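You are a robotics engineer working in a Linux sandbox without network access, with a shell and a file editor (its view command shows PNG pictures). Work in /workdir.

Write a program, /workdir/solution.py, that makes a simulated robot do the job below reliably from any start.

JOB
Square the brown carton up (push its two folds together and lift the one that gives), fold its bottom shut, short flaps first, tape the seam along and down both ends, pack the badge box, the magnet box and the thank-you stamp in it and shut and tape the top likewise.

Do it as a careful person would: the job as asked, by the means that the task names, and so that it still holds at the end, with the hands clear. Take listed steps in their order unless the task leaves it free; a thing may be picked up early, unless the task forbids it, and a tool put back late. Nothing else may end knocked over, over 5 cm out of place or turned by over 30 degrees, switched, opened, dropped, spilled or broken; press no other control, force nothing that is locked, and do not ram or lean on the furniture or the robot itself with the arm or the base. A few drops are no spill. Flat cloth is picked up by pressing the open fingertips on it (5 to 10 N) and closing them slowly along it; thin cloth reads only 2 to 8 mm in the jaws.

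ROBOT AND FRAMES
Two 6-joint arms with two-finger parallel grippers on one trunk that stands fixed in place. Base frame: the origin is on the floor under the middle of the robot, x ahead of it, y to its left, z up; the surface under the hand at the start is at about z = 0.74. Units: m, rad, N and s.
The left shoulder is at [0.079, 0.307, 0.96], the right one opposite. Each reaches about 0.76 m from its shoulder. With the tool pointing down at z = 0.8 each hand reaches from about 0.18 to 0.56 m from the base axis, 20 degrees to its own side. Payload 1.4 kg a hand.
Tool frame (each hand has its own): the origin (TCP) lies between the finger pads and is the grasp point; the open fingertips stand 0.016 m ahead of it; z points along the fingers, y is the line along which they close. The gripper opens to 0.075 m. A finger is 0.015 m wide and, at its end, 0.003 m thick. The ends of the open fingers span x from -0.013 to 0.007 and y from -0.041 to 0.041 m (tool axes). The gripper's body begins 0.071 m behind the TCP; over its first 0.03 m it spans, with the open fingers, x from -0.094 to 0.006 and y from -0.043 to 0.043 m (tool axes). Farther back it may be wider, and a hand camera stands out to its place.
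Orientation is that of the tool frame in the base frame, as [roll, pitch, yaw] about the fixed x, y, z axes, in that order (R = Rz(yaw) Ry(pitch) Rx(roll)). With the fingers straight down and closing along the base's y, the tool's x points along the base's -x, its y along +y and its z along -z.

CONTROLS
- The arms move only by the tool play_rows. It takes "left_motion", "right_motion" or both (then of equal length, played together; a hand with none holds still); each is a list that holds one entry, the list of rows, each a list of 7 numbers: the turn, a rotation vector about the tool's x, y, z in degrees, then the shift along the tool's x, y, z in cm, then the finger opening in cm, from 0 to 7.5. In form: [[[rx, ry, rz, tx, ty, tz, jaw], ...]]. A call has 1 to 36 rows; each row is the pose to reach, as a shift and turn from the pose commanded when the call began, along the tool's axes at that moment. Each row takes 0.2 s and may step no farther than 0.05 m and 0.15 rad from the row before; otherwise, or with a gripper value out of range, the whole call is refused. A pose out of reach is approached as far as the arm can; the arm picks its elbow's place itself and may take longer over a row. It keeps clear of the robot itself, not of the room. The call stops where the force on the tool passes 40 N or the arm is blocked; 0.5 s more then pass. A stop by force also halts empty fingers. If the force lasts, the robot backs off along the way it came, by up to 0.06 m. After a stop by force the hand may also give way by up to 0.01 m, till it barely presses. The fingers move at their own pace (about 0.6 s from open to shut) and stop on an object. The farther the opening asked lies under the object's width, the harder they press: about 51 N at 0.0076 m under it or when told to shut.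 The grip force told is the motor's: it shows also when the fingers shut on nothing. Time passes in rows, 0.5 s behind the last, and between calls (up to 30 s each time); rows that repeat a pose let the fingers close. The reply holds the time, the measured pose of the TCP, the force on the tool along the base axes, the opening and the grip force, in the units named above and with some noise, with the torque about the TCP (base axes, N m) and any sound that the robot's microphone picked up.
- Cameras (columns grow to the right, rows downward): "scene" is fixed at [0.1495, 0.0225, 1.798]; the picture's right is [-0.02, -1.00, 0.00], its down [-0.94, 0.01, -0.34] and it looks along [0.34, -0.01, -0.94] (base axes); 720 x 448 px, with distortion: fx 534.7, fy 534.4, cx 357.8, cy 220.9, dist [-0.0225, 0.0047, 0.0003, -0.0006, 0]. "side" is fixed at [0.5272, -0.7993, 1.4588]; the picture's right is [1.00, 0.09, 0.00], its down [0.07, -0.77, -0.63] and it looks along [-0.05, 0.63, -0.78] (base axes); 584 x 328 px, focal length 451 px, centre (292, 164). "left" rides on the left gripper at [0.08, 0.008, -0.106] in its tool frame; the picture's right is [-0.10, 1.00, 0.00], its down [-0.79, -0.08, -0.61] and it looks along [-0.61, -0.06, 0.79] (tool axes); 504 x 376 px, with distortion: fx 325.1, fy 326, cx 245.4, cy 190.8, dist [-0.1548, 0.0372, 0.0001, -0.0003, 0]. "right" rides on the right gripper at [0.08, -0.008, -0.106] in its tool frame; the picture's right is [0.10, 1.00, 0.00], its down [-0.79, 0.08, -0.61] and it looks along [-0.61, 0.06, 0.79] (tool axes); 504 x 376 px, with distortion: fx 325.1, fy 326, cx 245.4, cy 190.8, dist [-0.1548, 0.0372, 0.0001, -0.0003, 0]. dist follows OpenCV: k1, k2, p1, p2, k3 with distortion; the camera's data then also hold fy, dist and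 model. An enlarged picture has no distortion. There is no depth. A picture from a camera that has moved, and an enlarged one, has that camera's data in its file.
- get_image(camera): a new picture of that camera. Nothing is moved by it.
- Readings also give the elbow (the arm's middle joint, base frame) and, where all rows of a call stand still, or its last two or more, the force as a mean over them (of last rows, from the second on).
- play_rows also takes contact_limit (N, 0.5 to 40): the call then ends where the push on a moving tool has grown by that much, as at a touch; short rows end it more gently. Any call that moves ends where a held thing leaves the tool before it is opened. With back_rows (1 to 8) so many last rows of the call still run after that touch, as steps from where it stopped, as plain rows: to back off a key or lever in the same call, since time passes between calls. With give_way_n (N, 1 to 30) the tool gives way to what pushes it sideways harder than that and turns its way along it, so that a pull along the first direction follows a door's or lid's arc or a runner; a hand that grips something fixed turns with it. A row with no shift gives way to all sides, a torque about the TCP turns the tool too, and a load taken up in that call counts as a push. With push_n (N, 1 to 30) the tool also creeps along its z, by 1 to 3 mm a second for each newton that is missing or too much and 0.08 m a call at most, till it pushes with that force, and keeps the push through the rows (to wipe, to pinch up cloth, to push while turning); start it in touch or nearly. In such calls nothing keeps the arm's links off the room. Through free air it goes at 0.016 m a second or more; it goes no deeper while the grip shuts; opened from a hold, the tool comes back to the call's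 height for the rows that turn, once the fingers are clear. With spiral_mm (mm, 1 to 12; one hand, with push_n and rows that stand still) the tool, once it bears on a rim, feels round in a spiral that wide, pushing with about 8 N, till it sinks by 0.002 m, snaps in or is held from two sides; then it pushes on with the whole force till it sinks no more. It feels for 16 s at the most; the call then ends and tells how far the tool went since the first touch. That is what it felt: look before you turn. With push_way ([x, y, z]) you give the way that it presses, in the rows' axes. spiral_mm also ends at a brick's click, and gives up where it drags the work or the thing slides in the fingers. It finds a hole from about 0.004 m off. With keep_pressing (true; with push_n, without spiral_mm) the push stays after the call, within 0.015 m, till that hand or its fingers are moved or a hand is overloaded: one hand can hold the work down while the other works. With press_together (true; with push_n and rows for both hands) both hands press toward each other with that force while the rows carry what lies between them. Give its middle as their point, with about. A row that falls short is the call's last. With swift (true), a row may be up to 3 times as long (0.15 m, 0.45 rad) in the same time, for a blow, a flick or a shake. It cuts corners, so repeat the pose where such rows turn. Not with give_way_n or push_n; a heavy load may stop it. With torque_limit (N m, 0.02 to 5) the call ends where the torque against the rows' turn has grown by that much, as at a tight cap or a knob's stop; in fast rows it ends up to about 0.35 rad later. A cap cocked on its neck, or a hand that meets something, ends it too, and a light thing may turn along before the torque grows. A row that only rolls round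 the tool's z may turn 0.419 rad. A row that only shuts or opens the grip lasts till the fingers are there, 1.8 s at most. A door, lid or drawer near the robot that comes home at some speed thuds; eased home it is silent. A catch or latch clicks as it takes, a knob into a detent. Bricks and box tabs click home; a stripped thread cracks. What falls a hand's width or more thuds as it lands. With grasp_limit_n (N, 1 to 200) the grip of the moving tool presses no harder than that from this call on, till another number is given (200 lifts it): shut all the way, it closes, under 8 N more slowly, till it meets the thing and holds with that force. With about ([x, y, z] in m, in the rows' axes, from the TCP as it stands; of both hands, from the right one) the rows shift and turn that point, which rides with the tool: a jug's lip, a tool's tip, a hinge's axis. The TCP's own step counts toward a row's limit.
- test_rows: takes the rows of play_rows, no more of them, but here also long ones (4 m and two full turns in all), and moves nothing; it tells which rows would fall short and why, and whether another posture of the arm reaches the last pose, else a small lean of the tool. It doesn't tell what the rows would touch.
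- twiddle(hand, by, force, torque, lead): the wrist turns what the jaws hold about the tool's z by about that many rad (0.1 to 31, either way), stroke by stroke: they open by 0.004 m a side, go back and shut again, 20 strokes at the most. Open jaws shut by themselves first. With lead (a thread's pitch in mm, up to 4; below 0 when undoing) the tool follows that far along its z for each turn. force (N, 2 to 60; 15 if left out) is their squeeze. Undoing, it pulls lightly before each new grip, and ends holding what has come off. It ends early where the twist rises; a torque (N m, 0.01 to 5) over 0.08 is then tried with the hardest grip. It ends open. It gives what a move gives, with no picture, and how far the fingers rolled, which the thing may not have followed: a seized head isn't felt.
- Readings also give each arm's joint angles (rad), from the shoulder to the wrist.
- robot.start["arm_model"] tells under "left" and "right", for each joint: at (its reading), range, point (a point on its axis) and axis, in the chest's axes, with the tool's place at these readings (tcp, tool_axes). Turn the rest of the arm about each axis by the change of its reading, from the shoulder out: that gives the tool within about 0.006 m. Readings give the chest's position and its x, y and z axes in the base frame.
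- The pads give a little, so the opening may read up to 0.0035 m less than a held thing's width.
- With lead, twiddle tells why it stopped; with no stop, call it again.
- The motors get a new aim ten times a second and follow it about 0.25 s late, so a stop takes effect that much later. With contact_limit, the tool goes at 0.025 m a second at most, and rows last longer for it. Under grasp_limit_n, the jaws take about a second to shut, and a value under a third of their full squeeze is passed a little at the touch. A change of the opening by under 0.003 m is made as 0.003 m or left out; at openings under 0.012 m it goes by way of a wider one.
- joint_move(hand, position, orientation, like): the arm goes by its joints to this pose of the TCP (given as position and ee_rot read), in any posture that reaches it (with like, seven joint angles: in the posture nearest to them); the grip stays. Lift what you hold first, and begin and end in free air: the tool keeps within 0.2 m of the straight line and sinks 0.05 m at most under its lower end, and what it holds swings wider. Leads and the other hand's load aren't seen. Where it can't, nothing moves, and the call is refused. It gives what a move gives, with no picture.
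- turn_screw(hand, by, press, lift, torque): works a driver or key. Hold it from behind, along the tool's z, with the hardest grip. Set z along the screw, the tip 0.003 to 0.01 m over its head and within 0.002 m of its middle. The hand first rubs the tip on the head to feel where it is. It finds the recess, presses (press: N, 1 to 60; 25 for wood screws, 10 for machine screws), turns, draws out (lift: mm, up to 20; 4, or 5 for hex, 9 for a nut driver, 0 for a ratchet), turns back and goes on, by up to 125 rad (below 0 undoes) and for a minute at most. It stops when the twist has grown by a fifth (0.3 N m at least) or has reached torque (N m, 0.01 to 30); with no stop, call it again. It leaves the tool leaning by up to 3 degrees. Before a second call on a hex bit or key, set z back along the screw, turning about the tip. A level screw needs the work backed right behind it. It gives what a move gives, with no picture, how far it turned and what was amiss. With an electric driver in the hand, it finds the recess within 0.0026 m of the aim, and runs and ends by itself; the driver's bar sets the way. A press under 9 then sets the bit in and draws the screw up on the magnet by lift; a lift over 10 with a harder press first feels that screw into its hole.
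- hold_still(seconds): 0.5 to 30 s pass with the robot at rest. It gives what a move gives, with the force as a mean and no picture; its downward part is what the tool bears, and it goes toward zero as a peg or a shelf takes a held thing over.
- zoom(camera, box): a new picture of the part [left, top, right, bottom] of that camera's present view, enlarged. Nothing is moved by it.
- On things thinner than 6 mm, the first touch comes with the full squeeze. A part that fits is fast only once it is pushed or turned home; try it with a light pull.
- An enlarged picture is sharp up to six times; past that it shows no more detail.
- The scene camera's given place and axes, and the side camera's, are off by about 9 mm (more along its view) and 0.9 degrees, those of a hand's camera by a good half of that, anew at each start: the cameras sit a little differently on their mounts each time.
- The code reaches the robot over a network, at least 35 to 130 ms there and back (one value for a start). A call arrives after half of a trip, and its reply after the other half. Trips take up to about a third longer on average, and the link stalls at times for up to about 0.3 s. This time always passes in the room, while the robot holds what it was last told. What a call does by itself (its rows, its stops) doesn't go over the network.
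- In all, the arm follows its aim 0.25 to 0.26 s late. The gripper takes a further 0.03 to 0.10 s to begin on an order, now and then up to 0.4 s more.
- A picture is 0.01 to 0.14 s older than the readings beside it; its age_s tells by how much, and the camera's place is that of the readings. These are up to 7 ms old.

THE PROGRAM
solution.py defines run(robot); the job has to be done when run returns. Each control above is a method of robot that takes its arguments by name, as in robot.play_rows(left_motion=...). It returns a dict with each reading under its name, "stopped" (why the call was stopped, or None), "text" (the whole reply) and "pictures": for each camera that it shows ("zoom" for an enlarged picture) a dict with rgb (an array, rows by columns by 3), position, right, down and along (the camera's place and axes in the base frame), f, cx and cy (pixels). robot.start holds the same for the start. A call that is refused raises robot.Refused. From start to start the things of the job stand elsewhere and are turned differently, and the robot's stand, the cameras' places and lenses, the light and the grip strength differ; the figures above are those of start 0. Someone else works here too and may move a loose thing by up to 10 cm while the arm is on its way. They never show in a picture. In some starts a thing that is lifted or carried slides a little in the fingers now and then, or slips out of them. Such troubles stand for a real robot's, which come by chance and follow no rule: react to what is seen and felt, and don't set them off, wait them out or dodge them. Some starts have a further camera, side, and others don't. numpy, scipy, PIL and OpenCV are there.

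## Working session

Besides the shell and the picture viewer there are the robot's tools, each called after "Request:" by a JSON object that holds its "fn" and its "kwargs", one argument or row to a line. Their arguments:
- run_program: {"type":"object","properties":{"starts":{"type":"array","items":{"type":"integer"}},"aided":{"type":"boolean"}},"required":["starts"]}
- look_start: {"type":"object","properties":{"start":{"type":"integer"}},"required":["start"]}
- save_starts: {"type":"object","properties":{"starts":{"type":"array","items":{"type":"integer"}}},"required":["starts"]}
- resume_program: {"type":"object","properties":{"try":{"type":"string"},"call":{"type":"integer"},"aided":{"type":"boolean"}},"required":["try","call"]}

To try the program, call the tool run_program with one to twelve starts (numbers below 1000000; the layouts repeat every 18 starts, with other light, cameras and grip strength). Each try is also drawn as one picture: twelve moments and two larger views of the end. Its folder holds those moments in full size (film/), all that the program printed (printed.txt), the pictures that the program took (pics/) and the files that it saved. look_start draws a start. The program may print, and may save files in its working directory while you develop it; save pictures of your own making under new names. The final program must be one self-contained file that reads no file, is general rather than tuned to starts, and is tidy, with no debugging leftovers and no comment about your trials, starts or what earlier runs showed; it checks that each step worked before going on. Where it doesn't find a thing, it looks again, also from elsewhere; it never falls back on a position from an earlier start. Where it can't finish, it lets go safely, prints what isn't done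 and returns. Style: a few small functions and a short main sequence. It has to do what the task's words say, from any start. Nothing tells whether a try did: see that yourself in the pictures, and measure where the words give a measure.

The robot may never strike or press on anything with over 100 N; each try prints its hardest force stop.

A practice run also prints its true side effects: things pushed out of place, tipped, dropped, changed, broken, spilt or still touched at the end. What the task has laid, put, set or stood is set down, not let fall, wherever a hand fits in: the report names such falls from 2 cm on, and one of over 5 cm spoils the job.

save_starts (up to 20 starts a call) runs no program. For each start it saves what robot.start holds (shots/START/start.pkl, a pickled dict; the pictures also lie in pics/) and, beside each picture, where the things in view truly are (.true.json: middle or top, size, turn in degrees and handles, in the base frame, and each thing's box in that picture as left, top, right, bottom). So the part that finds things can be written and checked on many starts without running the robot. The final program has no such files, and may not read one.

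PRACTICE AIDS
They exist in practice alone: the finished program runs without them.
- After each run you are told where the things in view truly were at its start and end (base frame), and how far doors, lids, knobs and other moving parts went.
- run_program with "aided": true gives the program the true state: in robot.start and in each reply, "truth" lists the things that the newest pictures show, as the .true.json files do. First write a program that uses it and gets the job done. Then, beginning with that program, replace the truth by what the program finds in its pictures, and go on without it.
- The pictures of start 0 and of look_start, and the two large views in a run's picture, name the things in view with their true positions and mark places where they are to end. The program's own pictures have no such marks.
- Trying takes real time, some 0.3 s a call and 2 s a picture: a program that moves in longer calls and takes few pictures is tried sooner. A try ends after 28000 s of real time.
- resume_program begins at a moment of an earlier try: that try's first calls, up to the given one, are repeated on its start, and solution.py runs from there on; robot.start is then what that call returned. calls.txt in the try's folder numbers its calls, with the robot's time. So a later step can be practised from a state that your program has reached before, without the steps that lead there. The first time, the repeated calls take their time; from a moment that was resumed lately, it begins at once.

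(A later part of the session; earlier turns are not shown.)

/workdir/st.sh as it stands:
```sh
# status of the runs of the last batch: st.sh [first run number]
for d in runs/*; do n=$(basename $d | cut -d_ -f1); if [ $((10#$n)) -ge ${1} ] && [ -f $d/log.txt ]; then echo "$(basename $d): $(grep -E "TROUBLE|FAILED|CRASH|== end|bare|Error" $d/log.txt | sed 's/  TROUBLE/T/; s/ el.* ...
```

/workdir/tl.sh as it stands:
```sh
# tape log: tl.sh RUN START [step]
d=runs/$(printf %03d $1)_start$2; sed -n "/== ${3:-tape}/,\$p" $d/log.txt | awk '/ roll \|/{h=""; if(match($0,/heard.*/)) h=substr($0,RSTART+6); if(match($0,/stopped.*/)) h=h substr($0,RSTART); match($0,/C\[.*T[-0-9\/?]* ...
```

Request:
{"fn": "run_program", "kwargs": {
  "starts": [8,9,10,11,12,13],
  "aided": true
}}

```text
start 8: the program ran to its end; ended at 1083 s after 685 calls; force stops 0; side effects: none; picture: runs/098_start8/film.png
truly, at the start (base frame, m): brown carton middle [0.396, -0.049, 0.742], turned -75.0 degrees; badge box middle [0.437, 0.274, 0.755], turned -1.0 degrees; brown carton inside top [0.353, -0.06, 0.818], turned -75.0 degrees; magnet box middle [0.332, 0.185, 0.757], turned -15.0 degrees; thank-you stamp middle [0.47, 0.141, 0.752], turned -20.0 degrees; brown carton left bottom flap middle [0.305, -0.037, 0.748], turned to 0.0 degrees (shut 90.0, open 0.0); brown carton front bottom flap middle [0.31, -0.072, 0.742], turned to 0.0 degrees (shut 90.0, open 0.0); brown carton left wall middle [0.387, -0.015, 0.748], turned to 2.0 degrees (shut 90.0, open 0.0); brown carton back bottom flap middle [0.349, -0.216, 0.751], turned to 0.0 degrees (shut 90.0, open 0.0); brown carton back wall middle [0.435, -0.193, 0.751], turned to 178.0 degrees (shut 90.0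, open 0.0); brown carton left top flap middle [0.469, 0.007, 0.748], turned to 0.0 degrees (shut 90.0, open 0.0); brown carton front top flap middle [0.482, -0.026, 0.742], turned to 0.0 degrees (shut 90.0, open 0.0); brown carton back top flap middle [0.521, -0.17, 0.751], turned to 0.0 degrees (shut 90.0, open 0.0); teal tape gun middle [0.378, -0.427, 0.769], turned 25.0 degrees
truly, at the end (base frame, m): brown carton middle [0.318, 0.07, 0.792], turned 15.0 degrees; badge box middle [0.339, 0.024, 0.76], turned 17.0 degrees; brown carton inside top [0.338, -0.004, 0.748], turned 15.0 degrees; magnet box middle [0.36, -0.032, 0.763], turned 15.0 degrees; thank-you stamp middle [0.34, 0.023, 0.788], turned 15.0 degrees; teal tape gun middle [0.382, -0.429, 0.769], turned 26.0 degrees; brown carton front top flap middle [0.328, 0.033, 0.843], turned to 90.5 degrees (shut 90.0, open 0.0); brown carton back top flap middle [0.353, -0.04, 0.843], turned to 90.5 degrees (shut 90.0, open 0.0); brown carton back wall middle [0.363, -0.077, 0.792], turned to 92.1 degrees (shut 90.0, open 0.0); brown carton left top flap middle [0.269, -0.022, 0.833], turned to 98.8 degrees (shut 90.0, open 0.0)
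truly, parts that move: brown carton left bottom flap turns from 90 (shut) to 0 (open) degrees: 0 at the start, 0 to 166.2 on the way, 93.7 at the end; brown carton front bottom flap turns from 90 (shut) to 0 (open) degrees: 0 at the start, -1.5 to 90.5 on the way, 90 at the end; brown carton left wall turns from 90 (shut) to 0 (open) degrees: 2 at the start, 2 to 135 on the way, 87.9 at the end; brown carton back bottom flap turns from 90 (shut) to 0 (open) degrees: 0 at the start, -21.5 to 90.5 on the way, 90 at the end; brown carton back wall turns from 90 (shut) to 0 (open) degrees: 178 at the start, 45 to 178 on the way, 92.1 at the end; brown carton left top flap turns from 90 (shut) to 0 (open) degrees: 0 at the start, 0 to 170.3 on the way, 98.8 at the end; brown carton front top flap turns from 90 (shut) to 0 (open) degrees: 0 at the start, -0.9 to 90.8 on the way, 90.5 at the end; brown carton back top flap turns from 90 (shut) to 0 (open) degrees: 0 at the start, -1 to 90.6 on the way, 90.5 at the end
square: the folds did not give
tape: left hand out of reach, approached as far as the arm can
tape: left hand out of reach, approached as far as the arm can
tape: left hand out of reach, approached as far as the arm can
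tape: left hand out of reach, approached as far as the arm can

start 9: the program ran to its end; ended at 520 s after 338 calls; force stops 0; side effects: none; picture: runs/098_start9/film.png
truly, at the start (base frame, m): badge box middle [0.369, 0.185, 0.755], turned 85.0 degrees; brown carton inside top [0.264, -0.132, 0.818], turned -80.0 degrees; magnet box middle [0.422, 0.069, 0.757], turned -109.0 degrees; thank-you stamp middle [0.566, 0.084, 0.752], turned 137.0 degrees; brown carton back wall middle [0.334, -0.271, 0.751], turned to 178.0 degrees (shut 90.0, open 0.0); brown carton back top flap middle [0.421, -0.256, 0.751], turned to 0.0 degrees (shut 90.0, open 0.0); brown carton right wall middle [0.34, -0.306, 0.744], turned to 2.0 degrees (shut 90.0, open 0.0); brown carton front top flap middle [0.395, -0.108, 0.742], turned to 0.0 degrees (shut 90.0, open 0.0); brown carton left wall middle [0.301, -0.089, 0.748], turned to 2.0 degrees (shut 90.0, open 0.0); brown carton back bottom flap middle [0.247, -0.287, 0.751], turned to 0.0 degrees (shut 90.0, open 0.0); brown carton left top flap middle [0.385, -0.074, 0.748], turned to 0.0 degrees (shut 90.0, open 0.0); brown carton front bottom flap middle [0.22, -0.14, 0.742], turned to 0.0 degrees (shut 90.0, open 0.0); brown carton left bottom flap middle [0.218, -0.104, 0.748], turned to 0.0 degrees (shut 90.0, open 0.0); teal tape gun middle [0.456, -0.505, 0.769], turned 28.0 degrees; leaflet middle [0.751, -0.069, 0.873], turned -91.0 degrees
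truly, at the end (base frame, m): brown carton middle [0.357, 0.037, 0.792], turned 18.0 degrees; badge box middle [0.282, 0.332, 0.755], turned 43.0 degrees; brown carton inside top [0.38, -0.036, 0.748], turned 18.0 degrees; magnet box middle [0.385, 0.331, 0.757], turned -179.0 degrees; thank-you stamp middle [0.488, 0.33, 0.752], turned -179.0 degrees; brown carton back top flap middle [0.41, -0.106, 0.881], turned to 0.4 degrees (shut 90.0, open 0.0); brown carton left top flap middle [0.277, -0.069, 0.877], turned to -0.0 degrees (shut 90.0, open 0.0); teal tape gun middle [0.458, -0.502, 0.769], turned 30.0 degrees; brown carton back wall middle [0.41, -0.107, 0.792], turned to 92.6 degrees (shut 90.0, open 0.0); brown carton front top flap middle [0.357, 0.037, 0.881], turned to 0.9 degrees (shut 90.0, open 0.0); brown carton left wall middle [0.277, -0.069, 0.792], turned to 87.4 degrees (shut 90.0, open 0.0); brown carton left bottom flap middle [0.313, -0.056, 0.749], turned to 94.9 degrees (shut 90.0, open 0.0)
truly, parts that move: brown carton back wall turns from 90 (shut) to 0 (open) degrees: 178 at the start, 45 to 178 on the way, 92.6 at the end; brown carton back top flap turns from 90 (shut) to 0 (open) degrees: 0 at the start, -2.8 to 4 on the way, 0.4 at the end; brown carton right wall turns from 90 (shut) to 0 (open) degrees: 2 at the start, 2 to 135 on the way, 87.4 at the end; brown carton front top flap turns from 90 (shut) to 0 (open) degrees: 0 at the start, -0.9 to 4.1 on the way, 0.9 at the end; brown carton left wall turns from 90 (shut) to 0 (open) degrees: 2 at the start, 2 to 135 on the way, 87.4 at the end; brown carton back bottom flap turns from 90 (shut) to 0 (open) degrees: 0 at the start, -22.1 to 90.5 on the way, 90.4 at the end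; brown carton left top flap turns from 90 (shut) to 0 (open) degrees: 0 at the start, 0 to 0 on the way, -0 at the end; brown carton front bottom flap turns from 90 (shut) to 0 (open) degrees: 0 at the start, -1.5 to 90.5 on the way, 90.4 at the end
turn_over: the carton does not stand as it should
turn_over: the carton does not stand as it should
turn_over: the carton does not stand as it should
turn_over: the carton does not stand as it should

start 10: the program ran to its end; ended at 833 s after 515 calls; force stops 2, the hardest at 40 N; side effects: none; picture: runs/098_start10/film.png
truly, at the start (base frame, m): brown carton middle [0.362, 0.053, 0.742], turned -65.0 degrees; badge box middle [0.246, 0.251, 0.755], turned 80.0 degrees; brown carton inside top [0.321, 0.034, 0.818], turned -65.0 degrees; magnet box middle [0.365, 0.293, 0.757], turned 99.0 degrees; thank-you stamp middle [0.577, 0.172, 0.752], turned -45.0 degrees; brown carton front bottom flap middle [0.281, 0.016, 0.742], turned to 0.0 degrees (shut 90.0, open 0.0); brown carton left bottom flap middle [0.27, 0.049, 0.748], turned to 0.0 degrees (shut 90.0, open 0.0); brown carton back bottom flap middle [0.345, -0.12, 0.751], turned to 0.0 degrees (shut 90.0, open 0.0); brown carton left wall middle [0.347, 0.085, 0.748], turned to 2.0 degrees (shut 90.0, open 0.0); brown carton back wall middle [0.425, -0.083, 0.751], turned to 178.0 degrees (shut 90.0, open 0.0); brown carton front top flap middle [0.442, 0.091, 0.742], turned to 0.0 degrees (shut 90.0, open 0.0); brown carton left top flap middle [0.424, 0.121, 0.748], turned to 0.0 degrees (shut 90.0, open 0.0); brown carton back top flap middle [0.506, -0.045, 0.751], turned to 0.0 degrees (shut 90.0, open 0.0); teal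 tape gun middle [0.409, -0.388, 0.769], turned 14.0 degrees
truly, at the end (base frame, m): brown carton middle [0.365, 0.031, 0.792], turned 19.0 degrees; badge box middle [0.388, -0.012, 0.76], turned 22.0 degrees; brown carton inside top [0.39, -0.042, 0.748], turned 19.0 degrees; magnet box middle [0.411, -0.068, 0.763], turned -161.0 degrees; thank-you stamp middle [0.388, -0.013, 0.788], turned 20.0 degrees; teal tape gun middle [0.423, -0.385, 0.769], turned 15.0 degrees; brown carton left top flap middle [0.322, -0.064, 0.835], turned to 97.0 degrees (shut 90.0, open 0.0); brown carton back top flap middle [0.408, -0.076, 0.843], turned to 90.6 degrees (shut 90.0, open 0.0); brown carton back wall middle [0.421, -0.113, 0.792], turned to 92.6 degrees (shut 90.0, open 0.0); brown carton left wall middle [0.287, -0.077, 0.792], turned to 87.4 degrees (shut 90.0, open 0.0); brown carton front top flap middle [0.377, -0.006, 0.843], turned to 90.5 degrees (shut 90.0, open 0.0); brown carton left bottom flap middle [0.323, -0.063, 0.748], turned to 93.8 degrees (shut 90.0, open 0.0)
truly, parts that move: brown carton front bottom flap turns from 90 (shut) to 0 (open) degrees: 0 at the start, -1.5 to 90.5 on the way, 90 at the end; brown carton left bottom flap turns from 90 (shut) to 0 (open) degrees: 0 at the start, 0 to 167 on the way, 93.8 at the end; brown carton back bottom flap turns from 90 (shut) to 0 (open) degrees: 0 at the start, -19.6 to 90.5 on the way, 90 at the end; brown carton left wall turns from 90 (shut) to 0 (open) degrees: 2 at the start, 2 to 135 on the way, 87.4 at the end; brown carton back wall turns from 90 (shut) to 0 (open) degrees: 178 at the start, 45 to 178 on the way, 92.6 at the end; brown carton front top flap turns from 90 (shut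) to 0 (open) degrees: 0 at the start, -0.9 to 90.5 on the way, 90.5 at the end; brown carton left top flap turns from 90 (shut) to 0 (open) degrees: 0 at the start, 0 to 163.5 on the way, 97 at the end; brown carton back top flap turns from 90 (shut) to 0 (open) degrees: 0 at the start, -1.8 to 90.7 on the way, 90.6 at the end
clear_table: stopped in row 8 (left hand): the force on the tool passed its limit at 40 N (the readings are from after the stop); the commanded pose is now the measured one
square: stopped in row 4 (left hand): the force on the tool passed its limit at 40 N (the readings are from after the stop); the commanded pose is now the measured one

start 11: the program ran to its end; ended at 179 s after 145 calls; force stops 0; side effects: none; picture: runs/098_start11/film.png
truly, at the start (base frame, m): brown carton middle [0.303, -0.123, 0.742], turned -87.0 degrees; badge box middle [0.312, 0.106, 0.755], turned -67.0 degrees; brown carton inside top [0.258, -0.126, 0.818], turned -87.0 degrees; magnet box middle [0.463, 0.123, 0.757], turned 70.0 degrees; thank-you stamp middle [0.556, 0.092, 0.752], turned 66.0 degrees; brown carton left wall middle [0.301, -0.088, 0.748], turned to 2.0 degrees (shut 90.0, open 0.0); brown carton left bottom flap middle [0.216, -0.093, 0.748], turned to 0.0 degrees (shut 90.0, open 0.0); brown carton left top flap middle [0.386, -0.084, 0.748], turned to 0.0 degrees (shut 90.0, open 0.0); brown carton front bottom flap middle [0.214, -0.128, 0.742], turned to 0.0 degrees (shut 90.0, open 0.0); brown carton front top flap middle [0.392, -0.119, 0.742], turned to 0.0 degrees (shut 90.0, open 0.0); brown carton back wall middle [0.31, -0.273, 0.751], turned to 178.0 degrees (shut 90.0, open 0.0); brown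 carton back bottom flap middle [0.222, -0.278, 0.751], turned to 0.0 degrees (shut 90.0, open 0.0); brown carton back top flap middle [0.399, -0.269, 0.751], turned to 0.0 degrees (shut 90.0, open 0.0)
truly, at the end (base frame, m): brown carton middle [0.303, -0.125, 0.742], turned -87.0 degrees; badge box middle [0.294, 0.325, 0.755], turned 0.0 degrees; brown carton inside top [0.258, -0.128, 0.818], turned -87.0 degrees; magnet box middle [0.392, 0.324, 0.757], turned -1.0 degrees; thank-you stamp middle [0.493, 0.316, 0.752], turned 0.0 degrees; brown carton back wall middle [0.31, -0.275, 0.751], turned to 178.0 degrees (shut 90.0, open 0.0); brown carton back bottom flap middle [0.222, -0.28, 0.751], turned to 0.0 degrees (shut 90.0, open 0.0); brown carton back top flap middle [0.399, -0.271, 0.751], turned to 0.0 degrees (shut 90.0, open 0.0); teal tape gun middle [0.46, -0.54, 0.769], turned -5.0 degrees; brown carton front bottom flap middle [0.214, -0.13, 0.742], turned to -0.0 degrees (shut 90.0, open 0.0); brown carton front top flap middle [0.391, -0.121, 0.742], turned to -0.0 degrees (shut 90.0, open 0.0); brown carton left wall middle [0.301, -0.09, 0.748], turned to 2.0 degrees (shut 90.0, open 0.0); brown carton left bottom flap middle [0.216, -0.095, 0.748], turned to 0.0 degrees (shut 90.0, open 0.0); brown carton left top flap middle [0.386, -0.086, 0.748], turned to 0.0 degrees (shut 90.0, open 0.0)
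truly, parts that move: brown carton left wall turns from 90 (shut) to 0 (open) degrees: 2 at the start, 2 to 2 on the way, 2 at the end; brown carton left bottom flap turns from 90 (shut) to 0 (open) degrees: 0 at the start, 0 to 0 on the way, 0 at the end; brown carton left top flap turns from 90 (shut) to 0 (open) degrees: 0 at the start, 0 to 0 on the way, 0 at the end; brown carton front bottom flap turns from 90 (shut) to 0 (open) degrees: 0 at the start, 0 to 0 on the way, -0 at the end; brown carton front top flap turns from 90 (shut) to 0 (open) degrees: 0 at the start, 0 to 0 on the way, -0 at the end; brown carton back wall turns from 90 (shut) to 0 (open) degrees: 178 at the start, 178 to 178 on the way, 178 at the end; brown carton back bottom flap turns from 90 (shut) to 0 (open) degrees: 0 at the start, 0 to 0 on the way, 0 at the end; brown carton back top flap turns from 90 (shut) to 0 (open) degrees: 0 at the start, 0 to 0 on the way, 0 at the end
square: left hand out of reach, approached as far as the arm can
square: left hand out of reach, approached as far as the arm can
square: left hand out of reach, approached as far as the arm can
square: left hand out of reach, approached as far as the arm can

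start 12: the program ran to its end; ended at 660 s after 424 calls; force stops 0; side effects: none; picture: runs/098_start12/film.png
truly, at the start (base frame, m): brown carton middle [0.426, -0.145, 0.742], turned -75.0 degrees; badge box middle [0.31, 0.207, 0.755], turned 26.0 degrees; brown carton inside top [0.383, -0.156, 0.818], turned -75.0 degrees; magnet box middle [0.451, 0.061, 0.757], turned 89.0 degrees; thank-you stamp middle [0.601, 0.12, 0.752], turned 119.0 degrees; brown carton left bottom flap middle [0.335, -0.132, 0.748], turned to 0.0 degrees (shut 90.0, open 0.0); brown carton front bottom flap middle [0.341, -0.167, 0.742], turned to 0.0 degrees (shut 90.0, open 0.0); brown carton left wall middle [0.418, -0.111, 0.748], turned to 2.0 degrees (shut 90.0, open 0.0); brown carton back bottom flap middle [0.379, -0.312, 0.751], turned to 0.0 degrees (shut 90.0, open 0.0); brown carton back wall middle [0.465, -0.29, 0.751], turned to 178.0 degrees (shut 90.0, open 0.0); brown carton left top flap middle [0.5, -0.089, 0.748], turned to 0.0 degrees (shut 90.0, open 0.0); brown carton front top flap middle [0.512, -0.122, 0.742], turned to 0.0 degrees (shut 90.0, open 0.0); brown carton back top flap middle [0.55, -0.267, 0.751], turned to 0.0 degrees (shut 90.0, open 0.0); teal tape gun middle [0.445, -0.499, 0.769], turned 24.0 degrees
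truly, at the end (base frame, m): brown carton middle [0.354, 0.036, 0.792], turned 18.0 degrees; badge box middle [0.302, 0.326, 0.755], turned 0.0 degrees; brown carton inside top [0.377, -0.037, 0.748], turned 18.0 degrees; magnet box middle [0.399, 0.329, 0.757], turned -180.0 degrees; thank-you stamp middle [0.5, 0.321, 0.752], turned 180.0 degrees; brown carton back top flap middle [0.406, -0.106, 0.881], turned to 3.7 degrees (shut 90.0, open 0.0); brown carton left top flap middle [0.274, -0.071, 0.877], turned to -0.0 degrees (shut 90.0, open 0.0); teal tape gun middle [0.442, -0.497, 0.769], turned 24.0 degrees; brown carton front top flap middle [0.354, 0.036, 0.881], turned to -0.2 degrees (shut 90.0, open 0.0); brown carton back wall middle [0.407, -0.108, 0.792], turned to 92.6 degrees (shut 90.0, open 0.0); brown carton left wall middle [0.274, -0.071, 0.792], turned to 87.4 degrees (shut 90.0, open 0.0)
truly, parts that move: brown carton left bottom flap turns from 90 (shut) to 0 (open) degrees: 0 at the start, 0 to 166.2 on the way, 94.2 at the end; brown carton front bottom flap turns from 90 (shut) to 0 (open) degrees: 0 at the start, 0 to 90.6 on the way, 90.4 at the end; brown carton left wall turns from 90 (shut) to 0 (open) degrees: 2 at the start, 2 to 135 on the way, 87.4 at the end; brown carton back bottom flap turns from 90 (shut) to 0 (open) degrees: 0 at the start, -21 to 90.6 on the way, 90.4 at the end; brown carton back wall turns from 90 (shut) to 0 (open) degrees: 178 at the start, 45 to 178 on the way, 92.6 at the end; brown carton left top flap turns from 90 (shut) to 0 (open) degrees: 0 at the start, 0 to 0 on the way, -0 at the end; brown carton front top flap turns from 90 (shut) to 0 (open) degrees: 0 at the start, -3.1 to 3.9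 on the way, -0.2 at the end; brown carton back top flap turns from 90 (shut) to 0 (open) degrees: 0 at the start, -0.6 to 13.9 on the way, 3.7 at the end
tape: the roller does not bear on the carton
turn_over: the carton does not stand as it should
turn_over: the carton does not stand as it should
turn_over: the carton does not stand as it should
turn_over: the carton does not stand as it should

start 13: the program ran to its end; ended at 250 s after 171 calls; force stops 0; side effects: none; picture: runs/098_start13/film.png
truly, at the start (base frame, m): brown carton middle [0.513, -0.088, 0.742], turned -95.0 degrees; badge box middle [0.316, 0.066, 0.755], turned -110.0 degrees; brown carton inside top [0.469, -0.085, 0.818], turned -95.0 degrees; magnet box middle [0.428, 0.133, 0.757], turned -24.0 degrees; thank-you stamp middle [0.549, 0.076, 0.752], turned 171.0 degrees; brown carton back bottom flap middle [0.412, -0.23, 0.751], turned to 0.0 degrees (shut 90.0, open 0.0); brown carton front bottom flap middle [0.425, -0.081, 0.742], turned to 0.0 degrees (shut 90.0, open 0.0); brown carton left bottom flap middle [0.432, -0.046, 0.748], turned to 0.0 degrees (shut 90.0, open 0.0); brown carton right bottom flap middle [0.413, -0.266, 0.744], turned to -0.0 degrees (shut 90.0, open 0.0); brown carton back wall middle [0.501, -0.238, 0.751], turned to 178.0 degrees (shut 90.0, open 0.0); brown carton left wall middle [0.516, -0.053, 0.748], turned to 2.0 degrees (shut 90.0, open 0.0); brown carton right wall middle [0.498, -0.273, 0.744], turned to 2.0 degrees (shut 90.0, open 0.0); brown carton back top flap middle [0.589, -0.245, 0.751], turned to 0.0 degrees (shut 90.0, open 0.0); brown carton front top flap middle [0.602, -0.096, 0.742], turned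 to 0.0 degrees (shut 90.0, open 0.0); brown carton left top flap middle [0.601, -0.061, 0.748], turned to 0.0 degrees (shut 90.0, open 0.0); brown carton right top flap middle [0.583, -0.28, 0.744], turned to -0.0 degrees (shut 90.0, open 0.0)
truly, at the end (base frame, m): brown carton middle [0.335, 0.048, 0.866], turned -162.0 degrees; badge box middle [0.42, 0.329, 0.755], turned -180.0 degrees; brown carton inside top [0.358, -0.025, 0.911], turned -162.0 degrees; magnet box middle [0.308, 0.315, 0.757], turned -1.0 degrees; thank-you stamp middle [0.522, 0.329, 0.752], turned -179.0 degrees; brown carton back bottom flap middle [0.38, -0.103, 0.955], turned to -5.1 degrees (shut 90.0, open 0.0); brown carton right bottom flap middle [0.25, -0.059, 0.951], turned to -0.0 degrees (shut 90.0, open 0.0); brown carton front bottom flap middle [0.335, 0.048, 0.955], turned to -0.0 degrees (shut 90.0, open 0.0); brown carton back wall middle [0.379, -0.099, 0.866], turned to 90.9 degrees (shut 90.0, open 0.0); teal tape gun middle [0.46, -0.468, 0.769], turned 31.0 degrees; brown carton right wall middle [0.25, -0.059, 0.866], turned to 89.1 degrees (shut 90.0, open 0.0); brown carton back top flap middle [0.379, -0.099, 0.778], turned to -0.2 degrees (shut 90.0, open 0.0); brown carton right top flap middle [0.25, -0.059, 0.782], turned to -0.0 degrees (shut 90.0, open 0.0); brown carton left bottom flap middle [0.464, 0.008, 0.951], turned to 0.0 degrees (shut 90.0, open 0.0); brown carton front top flap middle [0.335, 0.047, 0.778], turned to 1.3 degrees (shut 90.0, open 0.0)
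truly, parts that move: brown carton back bottom flap turns from 90 (shut) to 0 (open) degrees: 0 at the start, -21.8 to 0 on the way, -5.1 at the end; brown carton front bottom flap turns from 90 (shut) to 0 (open) degrees: 0 at the start, 0 to 0 on the way, -0 at the end; brown carton left bottom flap turns from 90 (shut) to 0 (open) degrees: 0 at the start, 0 to 0 on the way, 0 at the end; brown carton right bottom flap turns from 90 (shut) to 0 (open) degrees: -0 at the start, -0 to -0 on the way, -0 at the end; brown carton back wall turns from 90 (shut) to 0 (open) degrees: 178 at the start, 45 to 178 on the way, 90.9 at the end; brown carton left wall turns from 90 (shut) to 0 (open) degrees: 2 at the start, 2 to 135 on the way, 89.1 at the end; brown carton right wall turns from 90 (shut) to 0 (open) degrees: 2 at the start, 2 to 135 on the way, 89.1 at the end; brown carton back top flap turns from 90 (shut) to 0 (open) degrees: 0 at the start, -0.2 to 0.1 on the way, -0.2 at the end
clear_table: stopped in row 11 (left hand): the held thing left the tool; the commanded pose is now the measured one
stand: right hand out of reach, approached as far as the arm can
stand: the carton does not lie as it should
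stand: the carton does not lie as it should
stand: the carton does not lie as it should
```

```bash
cd /workdir; ./st.sh 98; c(){ sed 's/ el-*[0-9]*//; s/ W[0-9]* B/ B/' | cut -c1-${1:-230}; }; echo; echo 9; grep -m2 stance runs/098_start9/log.txt | c; grep stance runs/098_start9/log.txt | sed -n 3p | c; echo 12; grep stance runs/098_start12/log.txt | sed -n 3p | c; echo 11; grep -m1 -B8 "TROUBLE square" runs/098_start11/log.txt | sed 's/C\[.*T[-0-9\/?]*//' | c 330; echo 13; grep -m1 -B9 -A14 "TROUBLE stand" runs/098_start13/log.txt | c 330
```

```text
098_start10: T clear_table stopped in row 8 (left hand): the force on the tool passed its limit at 40 N (the readings are from after the stop); the commanded pose ;T square stopped in row 4 (left hand): the force on the tool passed its limit at 40 N (the readings are from after the stop); the commanded pose is no;  bare [0. 0. 0.];  bare [0. 0. 0.];== end #515 833s C[380 -39 792] az18 W87 B94/90/90/90 T97/100/90/91;
098_start11: T square left hand out of reach, approached as far as the arm can;T square left hand out of reach, approached as far as the arm can;T square left hand out of reach, approached as far as the arm can;T square left hand out of reach, approached as far as the arm can;== FAILED square;
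098_start12: T tape the roller does not bear on the carton;  bare [0. 0. 0.];T turn_over the carton does not stand as it should;T turn_over the carton does not stand as it should;T turn_over the carton does not stand as it should;T turn_over the carton does not stand as it should;== FAILED turn_over;
098_start13: T clear_table stopped in row 11 (left hand): the held thing left the tool; the commanded pose is now the measured one;T stand right hand out of reach, approached as far as the arm can;T stand the carton does not lie as it should;T stand the carton does not lie as it should;T stand the carton does not lie as it should;== FAILED stand;
098_start8: T square the folds did not give;  bare [0. 0. 0.];T tape left hand out of reach, approached as far as the arm can;T tape left hand out of reach, approached as far as the arm can;T tape left hand out of reach, approached as far as the arm can;T tape left hand out of reach, approached as far as the arm can;== FAILED tape2;
098_start9:   bare [0. 0. 0.];T turn_over the carton does not stand as it should;T turn_over the carton does not stand as it should;T turn_over the carton does not stand as it should;T turn_over the carton does not stand as it should;== FAILED turn_over;

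9
#288 pic scene find_stance
  stance [(4.42, array([ 0.357, -0.029,  0.295,  1.553]), 0.72, 0.74), (3.33, array([ 0.33 , -0.032,  0.307,  1.5  ]), 0.64, 0.81)]
#297 pic scene find_stance
12
#385 pic scene find_stance
11
  lying [ 294.3 -194.4    3.2    2.7] 0.77 [0.2, 0.39, 0.55, 0.55, 0.77] true 
#91 pic scene views_around
#92 pic scene find_flat
  flat [ 294.3 -194.5    3.2] err [0 0] -0.0
#93 109s centre_flat |l[288 -88 828] e[-3 2 -2]1d F[-2 2 0] g0 |r[294 -299 828] e[-3 1 -2]1d F[0 -1 2] g0 
#94 110s centre_flat |l[288 -88 759] e[-4 2 8]1d F[0 1 1] g0 |r[288 -297 755] e[-9 3 4]2d F[0 -1 1] g0  left hand out of reach, approached as far as the arm can:row 4 (row 4: the arm would meet the robot's body; short by 0.005 m and 0.0 rad)
#95 111s centre_flat |l[288 -89 759] e[1 -2 1]1d F[-1 -1 0] g0 |r[293 -298 755] e[-4 2 4]1d F[0 -1 1] g0 
#96 112s centre_flat |l[288 -89 759] e[1 -2 1]1d F[0 1 -1] g0 |r[292 -299 755] e[0 0 0]0d F[0 0 0] g0 
  TROUBLE square left hand out of reach, approached as far as the arm can
13
  lying [408.2   0.6  -1.2  89.8] 0.65 [0.07, 0.09, 0.6, 0.63, 0.65] true C[409 2 818] az89 B0/0/0/0 T0/0/0/0
#133 195s stand |r[273 -11 1025] e[-2 0 -7]2d F[0 0 2] g75 C[409 2 818] az89 B0/0/0/0 T0/0/0/0
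#134 198s stand |r[321 7 909] e[0 -2 -3]1d F[-1 -2 0] g75 C[409 2 818] az89 B0/0/0/0 T0/0/0/0
#135 199s stand |r[326 12 920] e[5 4 7]2d F[-1 -1 3] g3 C[418 5 821] az87 B0/0/0/-22 T0/0/3/0
#136 204s stand |r[330 -59 1022] e[-61 55 40]56d F[0 -2 -3] g3 C[305 -54 893] az60 B0/0/0/-7 T0/0/1/0
#137 208s stand |r[387 -116 977] e[-1 -3 -4]1d F[1 0 0] g3 C[352 -32 879] az17 B0/0/0/-8 T0/0/1/0
#138 210s stand |r[385 -98 967] e[0 5 7]2d F[-4 -2 2] g3 C[354 -24 866] az17 B0/0/0/-2 T0/0/1/0
#139 212s stand |r[385 -98 968] e[0 5 8]2d F[0 0 0] g30 C[354 -24 866] az17 B0/0/0/-5 T0/0/1/0 right hand out of reach, approached as far as the arm can:row 1 (row 1: the arm can't take that pose from this posture; short by 0.0 m and 0.07 rad)
#140 213s stand |r[385 -98 968] e[0 0 0]0d F[0 0 0] g30 C[354 -24 866] az17 B0/0/0/-5 T0/0/1/0
  TROUBLE stand right hand out of reach, approached as far as the arm can
#141 214s let_go |r[385 -98 968] e[0 0 0]0d F[0 -1 0] g30 C[354 -24 866] az17 B0/0/0/-5 T0/0/1/0
#142 216s let_go |r[385 -98 968] e[0 0 0]0d F[0 0 0] g40 C[354 -24 866] az17 B0/0/0/-5 T0/0/1/0
#143 217s withdraw |r[385 -99 968] e[0 -1 0]0d F[0 0 0] g40 C[354 -24 866] az17 B0/0/0/-5 T0/0/1/0
#144 218s withdraw |l[279 382 1086] e[3 1 -3]1d F[-1 -2 -2] g10 |r[378 -102 1005] e[0 -1 -2]0d F[1 1 -2] g40 C[354 -24 866] az17 B0/0/0/-5 T0/0/1/0
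#145 220s withdraw |l[278 382 1086] e[2 1 -3]1d F[-1 -1 -2] g10 |r[378 -102 1005] e[0 -1 -2]1d F[1 0 -1] g40 C[354 -24 866] az17 B0/0/0/-5 T0/0/1/0
#146 221s back_off |r[378 -102 1005] e[0 -1 -1]1d F[1 -1 -1] g40 C[354 -24 866] az17 B0/0/0/-5 T0/0/1/0
#147 222s back_off C[354 -24 866] az17 B0/0/0/-5 T0/0/1/0
#148 pic scene find_lying
  lying [267.3 -55.1  17.2  79.5] 0.24 [0.07, 0.07, 0.08, 0.08, 0.24] true C[354 -24 866] az17 B0/0/0/-5 T0/0/1/0
  TROUBLE stand the carton does not lie as it should
#149 224s let_go C[354 -24 866] az17 B0/0/0/-5 T0/0/1/0
#150 225s let_go C[354 -24 866] az17 B0/0/0/-5 T0/0/1/0
#151 226s withdraw C[354 -24 866] az17 B0/0/0/-5 T0/0/1/0
#152 228s withdraw |l[278 382 1080] e[2 1 -2]1d F[-1 0 -2] g20 |r[285 -385 1082] e[1 0 -3]1d F[-1 1 -2] g50 C[354 -24 866] az17 B0/0/0/-5 T0/0/1/0
```

```bash
cd /workdir && c(){ sed 's/ el-*[0-9]*//; s/ W[0-9]* B/ B/; s/out of reach, approached as far as the arm can//; s/(the readings are.*//' | cut -c1-${1:-230}; }; echo 8;  grep -m1 -B9 "TROUBLE tape" runs/098_start8/log.txt | c 330; grep "out of reach.*row" runs/098_start8/log.txt | c 330 | tail -3; echo 8sq;  grep -m1 -B22 "TROUBLE square" runs/098_start8/log.txt | c 170; echo 9; grep "  stance" runs/098_start9/log.txt | head -3 | c; echo 12; grep "  stance" runs/098_start12/log.txt | head -3| c; echo 10; grep -B7 "TROUBLE" runs/098_start10/log.txt | c 230; echo 12;  grep -m1 -B14 "TROUBLE tape" runs/098_start12/log.txt | c 200
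```

```text
8
  gun 100 13 2.5 [-0.3 -0.1  0. ] in hand [-2 2 -2] [-0.2  0.7 -0.1] roller true [98 4 14] read [97 1 13] al 63
#453 726s roll |l[336 -55 841] e[-16 24 -8]8d F[-2 5 27] g75 |r[415 -6 1035] e[0 -1 2]1d F[0 1 8] g22 C[380 -40 792] az19 B94/90/90/90 T108/96/91/90
  gun 100 13 10.0 [-0.1 -0.2  0. ] in hand [0 1 -3] [-0.1  0.6 -0.4] roller true [98 4 13] read [98 1 14] al 63
#454 727s roll |l[336 -55 841] e[-16 24 -8]8d F[-5 6 28] g75 |r[403 -10 1036] e[-1 -1 1]1d F[4 2 6] g22 C[380 -40 792] az19 B94/90/90/90 T108/96/91/90
  gun 88 13 10.0 [ 0.  -0.2  0. ] in hand [1 1 -3] [0.8 0.5 0. ] roller true [90 5 14] read [88 1 15] al 62
#455 729s roll |l[336 -55 841] e[-16 24 -8]8d F[-4 7 28] g75 |r[393 -13 1035] e[1 1 -1]1d F[5 3 6] g22 C[380 -40 792] az19 B94/90/90/90 T108/96/91/90 heard:rip
  gun 75 13 10.0 [-0.  -0.3  0. ] in hand [1 1 -3] [-0.8  0.5  0.2] roller true [80 4 14] read [78 1 13] al 61
#456 730s leave_flaps |l[335 -51 840] e[-17 27 -23]8d F[-3 6 23] g75 |r[393 -13 1035] e[1 1 -1]1d F[5 3 6] g22 C[380 -40 792] az19 B94/90/90/90 T108/96/91/90 left hand :row 2 (row 2: the arm would meet the other arm; short by 0.021 m and 0.07 rad)
#457 730s leave_flaps |l[336 -51 843] e[2 0 3]1d F[-1 4 9] g75 |r[393 -13 1035] e[1 1 -1]0d F[4 2 5] g22 C[380 -40 792] az19 B94/90/90/90 T108/96/91/90
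  TROUBLE tape left hand 
#601 958s withdraw |l[305 -3 874] e[-34 37 -106]20d F[-1 1 -2] g75 |r[396 -27 1066] e[1 1 0]1d F[0 0 -6] g22 C[334 1 792] az15 B94/90/90/90 T99/97/90/90 left hand :row 3 (row 3: the arm would meet the other arm; short by 0.025 m and 0.0 rad)
#666 1060s leave_flaps |l[352 -56 841] e[5 8 -23]2d F[3 -3 10] g74 |r[397 -11 1036] e[8 1 -1]1d F[8 2 4] g22 C[376 -39 792] az19 B94/90/90/90 T99/97/90/91 left hand :row 2 (row 2: the arm would meet the other arm; short by 0.027 m and 0.07 rad)
#670 1066s withdraw |l[307 -4 873] e[-34 38 -107]20d F[-1 1 -1] g75 |r[396 -28 1067] e[0 0 0]1d F[0 0 -5] g22 C[338 1 792] az15 B94/90/90/90 T99/97/90/90 left hand :row 3 (row 3: the arm would meet the other arm; short by 0.024 m and 0.0 rad)
8sq
  flat [395.6 -81.3   7.5] err [0 0] -0.1
#100 113s bend_corners |l[360 136 838] e[-6 2 -3]2d F[0 1 0] g0 |r[419 -299 841] e[-5 -1 -6]1d F[-4 1 -1] g0 
#101 115s bend_corners |l[366 120 755] e[-3 1 -2]1d F[0 0 1] g0 |r[421 -284 761] e[-2 -1 -1]0d F[0 -1 1] g0 
#102 117s bend_corners |l[366 119 740] e[-3 2 0]1d F[-1 3 7] g0 |r[420 -281 740] e[-2 -1 3]0d F[2 -3 9] g0 
  level [-0.002  0.001]
#103 119s bend_corners |l[368 116 740] e[-3 9 0]2d F[-4 6 7] g0 |r[415 -266 742] e[-5 4 -6]2d F[4 -1 -1] g0 
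#104 120s folds_give |l[371 110 739] e[-1 5 0]1d F[-4 10 6] g0 |r[412 -255 743] e[-8 12 -4]3d F[3 -6 -1] g0 
  span 0.36748505531941766
#105 122s folds_give |l[369 108 738] e[-2 3 -1]1d F[-5 19 2] g0 |r[417 -257 762] e[-3 9 -3]2d F[2 -18 -1] g0 
#106 125s folds_give |l[370 107 739] e[-1 2 -1]1d F[1 15 -2] g0 |r[419 -253 804] e[2 -6 -5]0d F[4 -14 1] g0 
  span 18 0.36852960389483636 0.3687925938201594
#107 128s folds_give |l[374 106 739] e[3 1 0]1d F[-3 7 4] g0 |r[418 -260 747] e[-2 8 0]2d F[-3 -5 0] g0 
  span 0.3684635022659636
#108 130s folds_give |l[372 106 737] e[1 1 -2]1d F[-5 24 0] g0 |r[417 -259 761] e[-3 7 -5]2d F[3 -23 -1] g0 
#109 132s folds_give |l[369 107 738] e[-2 3 -2]1d F[1 21 -4] g0 |r[419 -253 805] e[2 -6 -4]1d F[6 -20 3] g0 
  span 23 0.3689647851072173 0.3692747295999499
#110 135s folds_give |l[374 106 739] e[3 1 0]1d F[-2 6 4] g0 |r[417 -260 748] e[-3 8 0]1d F[-2 -4 0] g0 
  span 0.36892144937582855
#111 137s folds_give |l[372 106 737] e[1 1 -2]1d F[-6 27 -1] g0 |r[416 -260 765] e[-3 6 -1]2d F[5 -26 0] g0 
#112 140s folds_give |l[372 107 738] e[1 2 -2]1d F[0 26 -4] g0 |r[418 -254 805] e[0 -7 -4]1d F[6 -26 3] g0 
  span 28 0.3695870347988331 0.36973571896246504
#113 142s bend_corners |l[368 114 740] e[-1 -1 1]0d F[1 0 -1] g0 |r[421 -277 748] e[0 1 0]0d F[-4 0 0] g0 
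  TROUBLE square the folds did not give
9
  stance [(4.42, array([ 0.357, -0.029,  0.295,  1.553]), 0.72, 0.74), (3.33, array([ 0.33 , -0.032,  0.307,  1.5  ]), 0.64, 0.81)]
  stance [(3.8, array([ 0.404, -0.046,  0.111,  1.596]), 0.52, 0.77), (4.42, array([ 0.378, -0.042,  0.133,  1.509]), 0.85, 0.94)]
  stance [(4.35, array([ 0.377, -0.037,  0.304,  1.661]), 0.67, 0.69), (3.37, array([ 0.357, -0.038,  0.315,  1.5  ]), 0.66, 0.77)]
12
  stance [(4.07, array([ 0.355, -0.028,  0.305,  1.471]), 0.78, 0.92), (3.28, array([ 0.367, -0.024,  0.303,  1.56 ]), 0.59, 0.91)]
  stance [(3.74, array([ 0.395, -0.044,  0.135,  1.587]), 0.42, 0.69), (4.11, array([ 0.377, -0.041,  0.158,  1.512]), 0.75, 0.86)]
  stance [(4.1, array([ 0.381, -0.033,  0.352,  1.572]), 0.59, 0.67), (3.26, array([ 0.37 , -0.038,  0.311,  1.543]), 0.52, 0.91)]
10
#71 70s let_go |l[295 324 752] e[-5 -1 -4]1d F[1 -1 1] g75 
#72 71s set_aside |l[308 326 835] e[7 1 -1]1d F[-1 0 -1] g75 
#73 74s reach_for |l[229 226 850] e[1 0 1]0d F[2 1 1] g75 
#74 pic left reach_for
  item badge box [229 248] err [-5 -5] 0
#75 76s reach_for |l[223 248 768] e[-5 0 19]1d F[1 0 1] g75  stopped:stopped in row 8 (left hand): the force on the tool passed its limit at 40 N 
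#76 77s reach_for |l[224 248 768] e[1 -1 0]0d F[0 0 2] g75 
  TROUBLE clear_table stopped in row 8 (left hand): the force on the tool passed its limit at 40 N 
--
#113 139s bend_corners |l[382 136 754] e[-3 0 -3]1d F[0 1 2] g0 |r[400 -269 762] e[-2 1 0]0d F[0 0 1] g0 
#114 141s bend_corners |l[382 135 739] e[-3 3 0]1d F[-1 1 8] g0 |r[400 -267 737] e[-3 0 1]0d F[0 -1 7] g0 
  level [-0.002 -0.001]
#115 143s bend_corners |l[382 133 739] e[-3 11 0]2d F[0 6 7] g0 |r[397 -254 742] e[-4 3 -3]1d F[2 -1 -2] g0 
#116 144s folds_give |l[385 125 743] e[-1 5 3]1d F[1 0 0] g0 |r[396 -248 742] e[-6 7 -3]2d F[1 -1 0] g0  stopped:stopped in row 4 (left hand): the force on the tool passed its limit at 40 N 
#117 145s folds_give |l[385 124 744] e[0 0 0]0d F[0 -1 0] g0 |r[396 -248 742] e[-6 7 -3]2d F[1 -1 0] g0 
#118 146s folds_give |l[385 124 744] e[0 0 0]0d F[0 1 -1] g0 |r[396 -246 742] e[0 0 0]0d F[0 0 0] g0 
  TROUBLE square stopped in row 4 (left hand): the force on the tool passed its limit at 40 N 
12
#240 376s roll |l[331 175 999] e[1 1 -3]1d F[0 -1 -1] g75 |r[202 -73 1097] e[-2 0 0]0d F[2 0 3] g22 C[355 -30 866] az17 B100/95/91/44 T0/0/-1/4
  gun -77 13 7.0 [-0.1  0.3  0. ] in hand [-3 -1 -1] [-0.   0.3 -0.5] roller true [-83 1 14] read [-78 0 13] al 55
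#241 377s roll |l[331 175 1000] e[1 1 -3]1d F[-2 -1 -1] g75 |r[187 -78 1096] e[-3 0 0]0d F[2 1 3] g22 C[355 -30 866] az17 B100/95/91/44 T0/0/-1/4
  gun -90 13 7.0 [-0.1  0.3  0. ] in hand [-3 -1 -1] [-0.2  0.4 -0.3] roller true [-96 1 13] read [-91 0 13] al 54
#242 pic scene follow_box
  box [353 -30] [18 88 0 95 95 90 90] 0.72 0.9 true C[355 -30 866] az17 B100/95/91/44 T0/0/-1/4
#243 379s hold_far_end |l[390 -23 970] e[-1 -5 -5]2d F[-2 2 -3] g75 |r[187 -79 1096] e[-3 0 0]0d F[2 2 2] g22 C[355 -30 866] az17 B100/95/91/44 T0/0/-1/4
#244 382s hold_far_end |l[386 -12 913] e[-5 5 -5]2d F[-3 2 23] g75 |r[183 -79 1097] e[-6 -1 0]1d F[2 -1 2] g22 C[361 -45 865] az17 B99/94/91/88 T0/0/-2/14
#245 383s roll |l[386 -13 914] e[-5 4 -5]2d F[-2 2 23] g75 |r[169 -86 1074] e[-7 -4 -19]7d F[2 0 -3] g22 C[361 -45 865] az17 B99/95/91/89 T0/0/-2/14
  gun -98 13 6 [0.  0.3 0. ] in hand [-2 -2 -1] [ 0.8  0.5 -0.6] roller true [-134 11 -15] read [-127 -7 -16] al 60
#246 385s roll |l[386 -13 914] e[-5 4 -5]2d F[-1 2 23] g75 |r[169 -86 1048] e[-7 -4 -17]7d F[2 -1 -3] g22 C[361 -45 865] az17 B99/95/91/88 T0/0/-2/14
  gun -98 13 6 [0.  0.3 0. ] in hand [-2 -2 0] [-0.1  0.2 -0.5] roller true [-133 8 -42] read [-126 -8 -13] al 59
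#247 387s roll |l[386 -13 914] e[-5 4 -5]2d F[-2 2 23] g75 |r[162 -87 1020] e[-14 -5 -18]9d F[-1 -2 0] g22 C[361 -45 865] az17 B99/95/91/90 T0/0/-2/14
  gun -98 13 6 [0.  0.3 0. ] in hand [-2 -3 0] [ 0.1  0.3 -1.1] roller true [-150 12 -72] read [-141 -4 -17] al 62
  TROUBLE tape the roller does not bear on the carton
```

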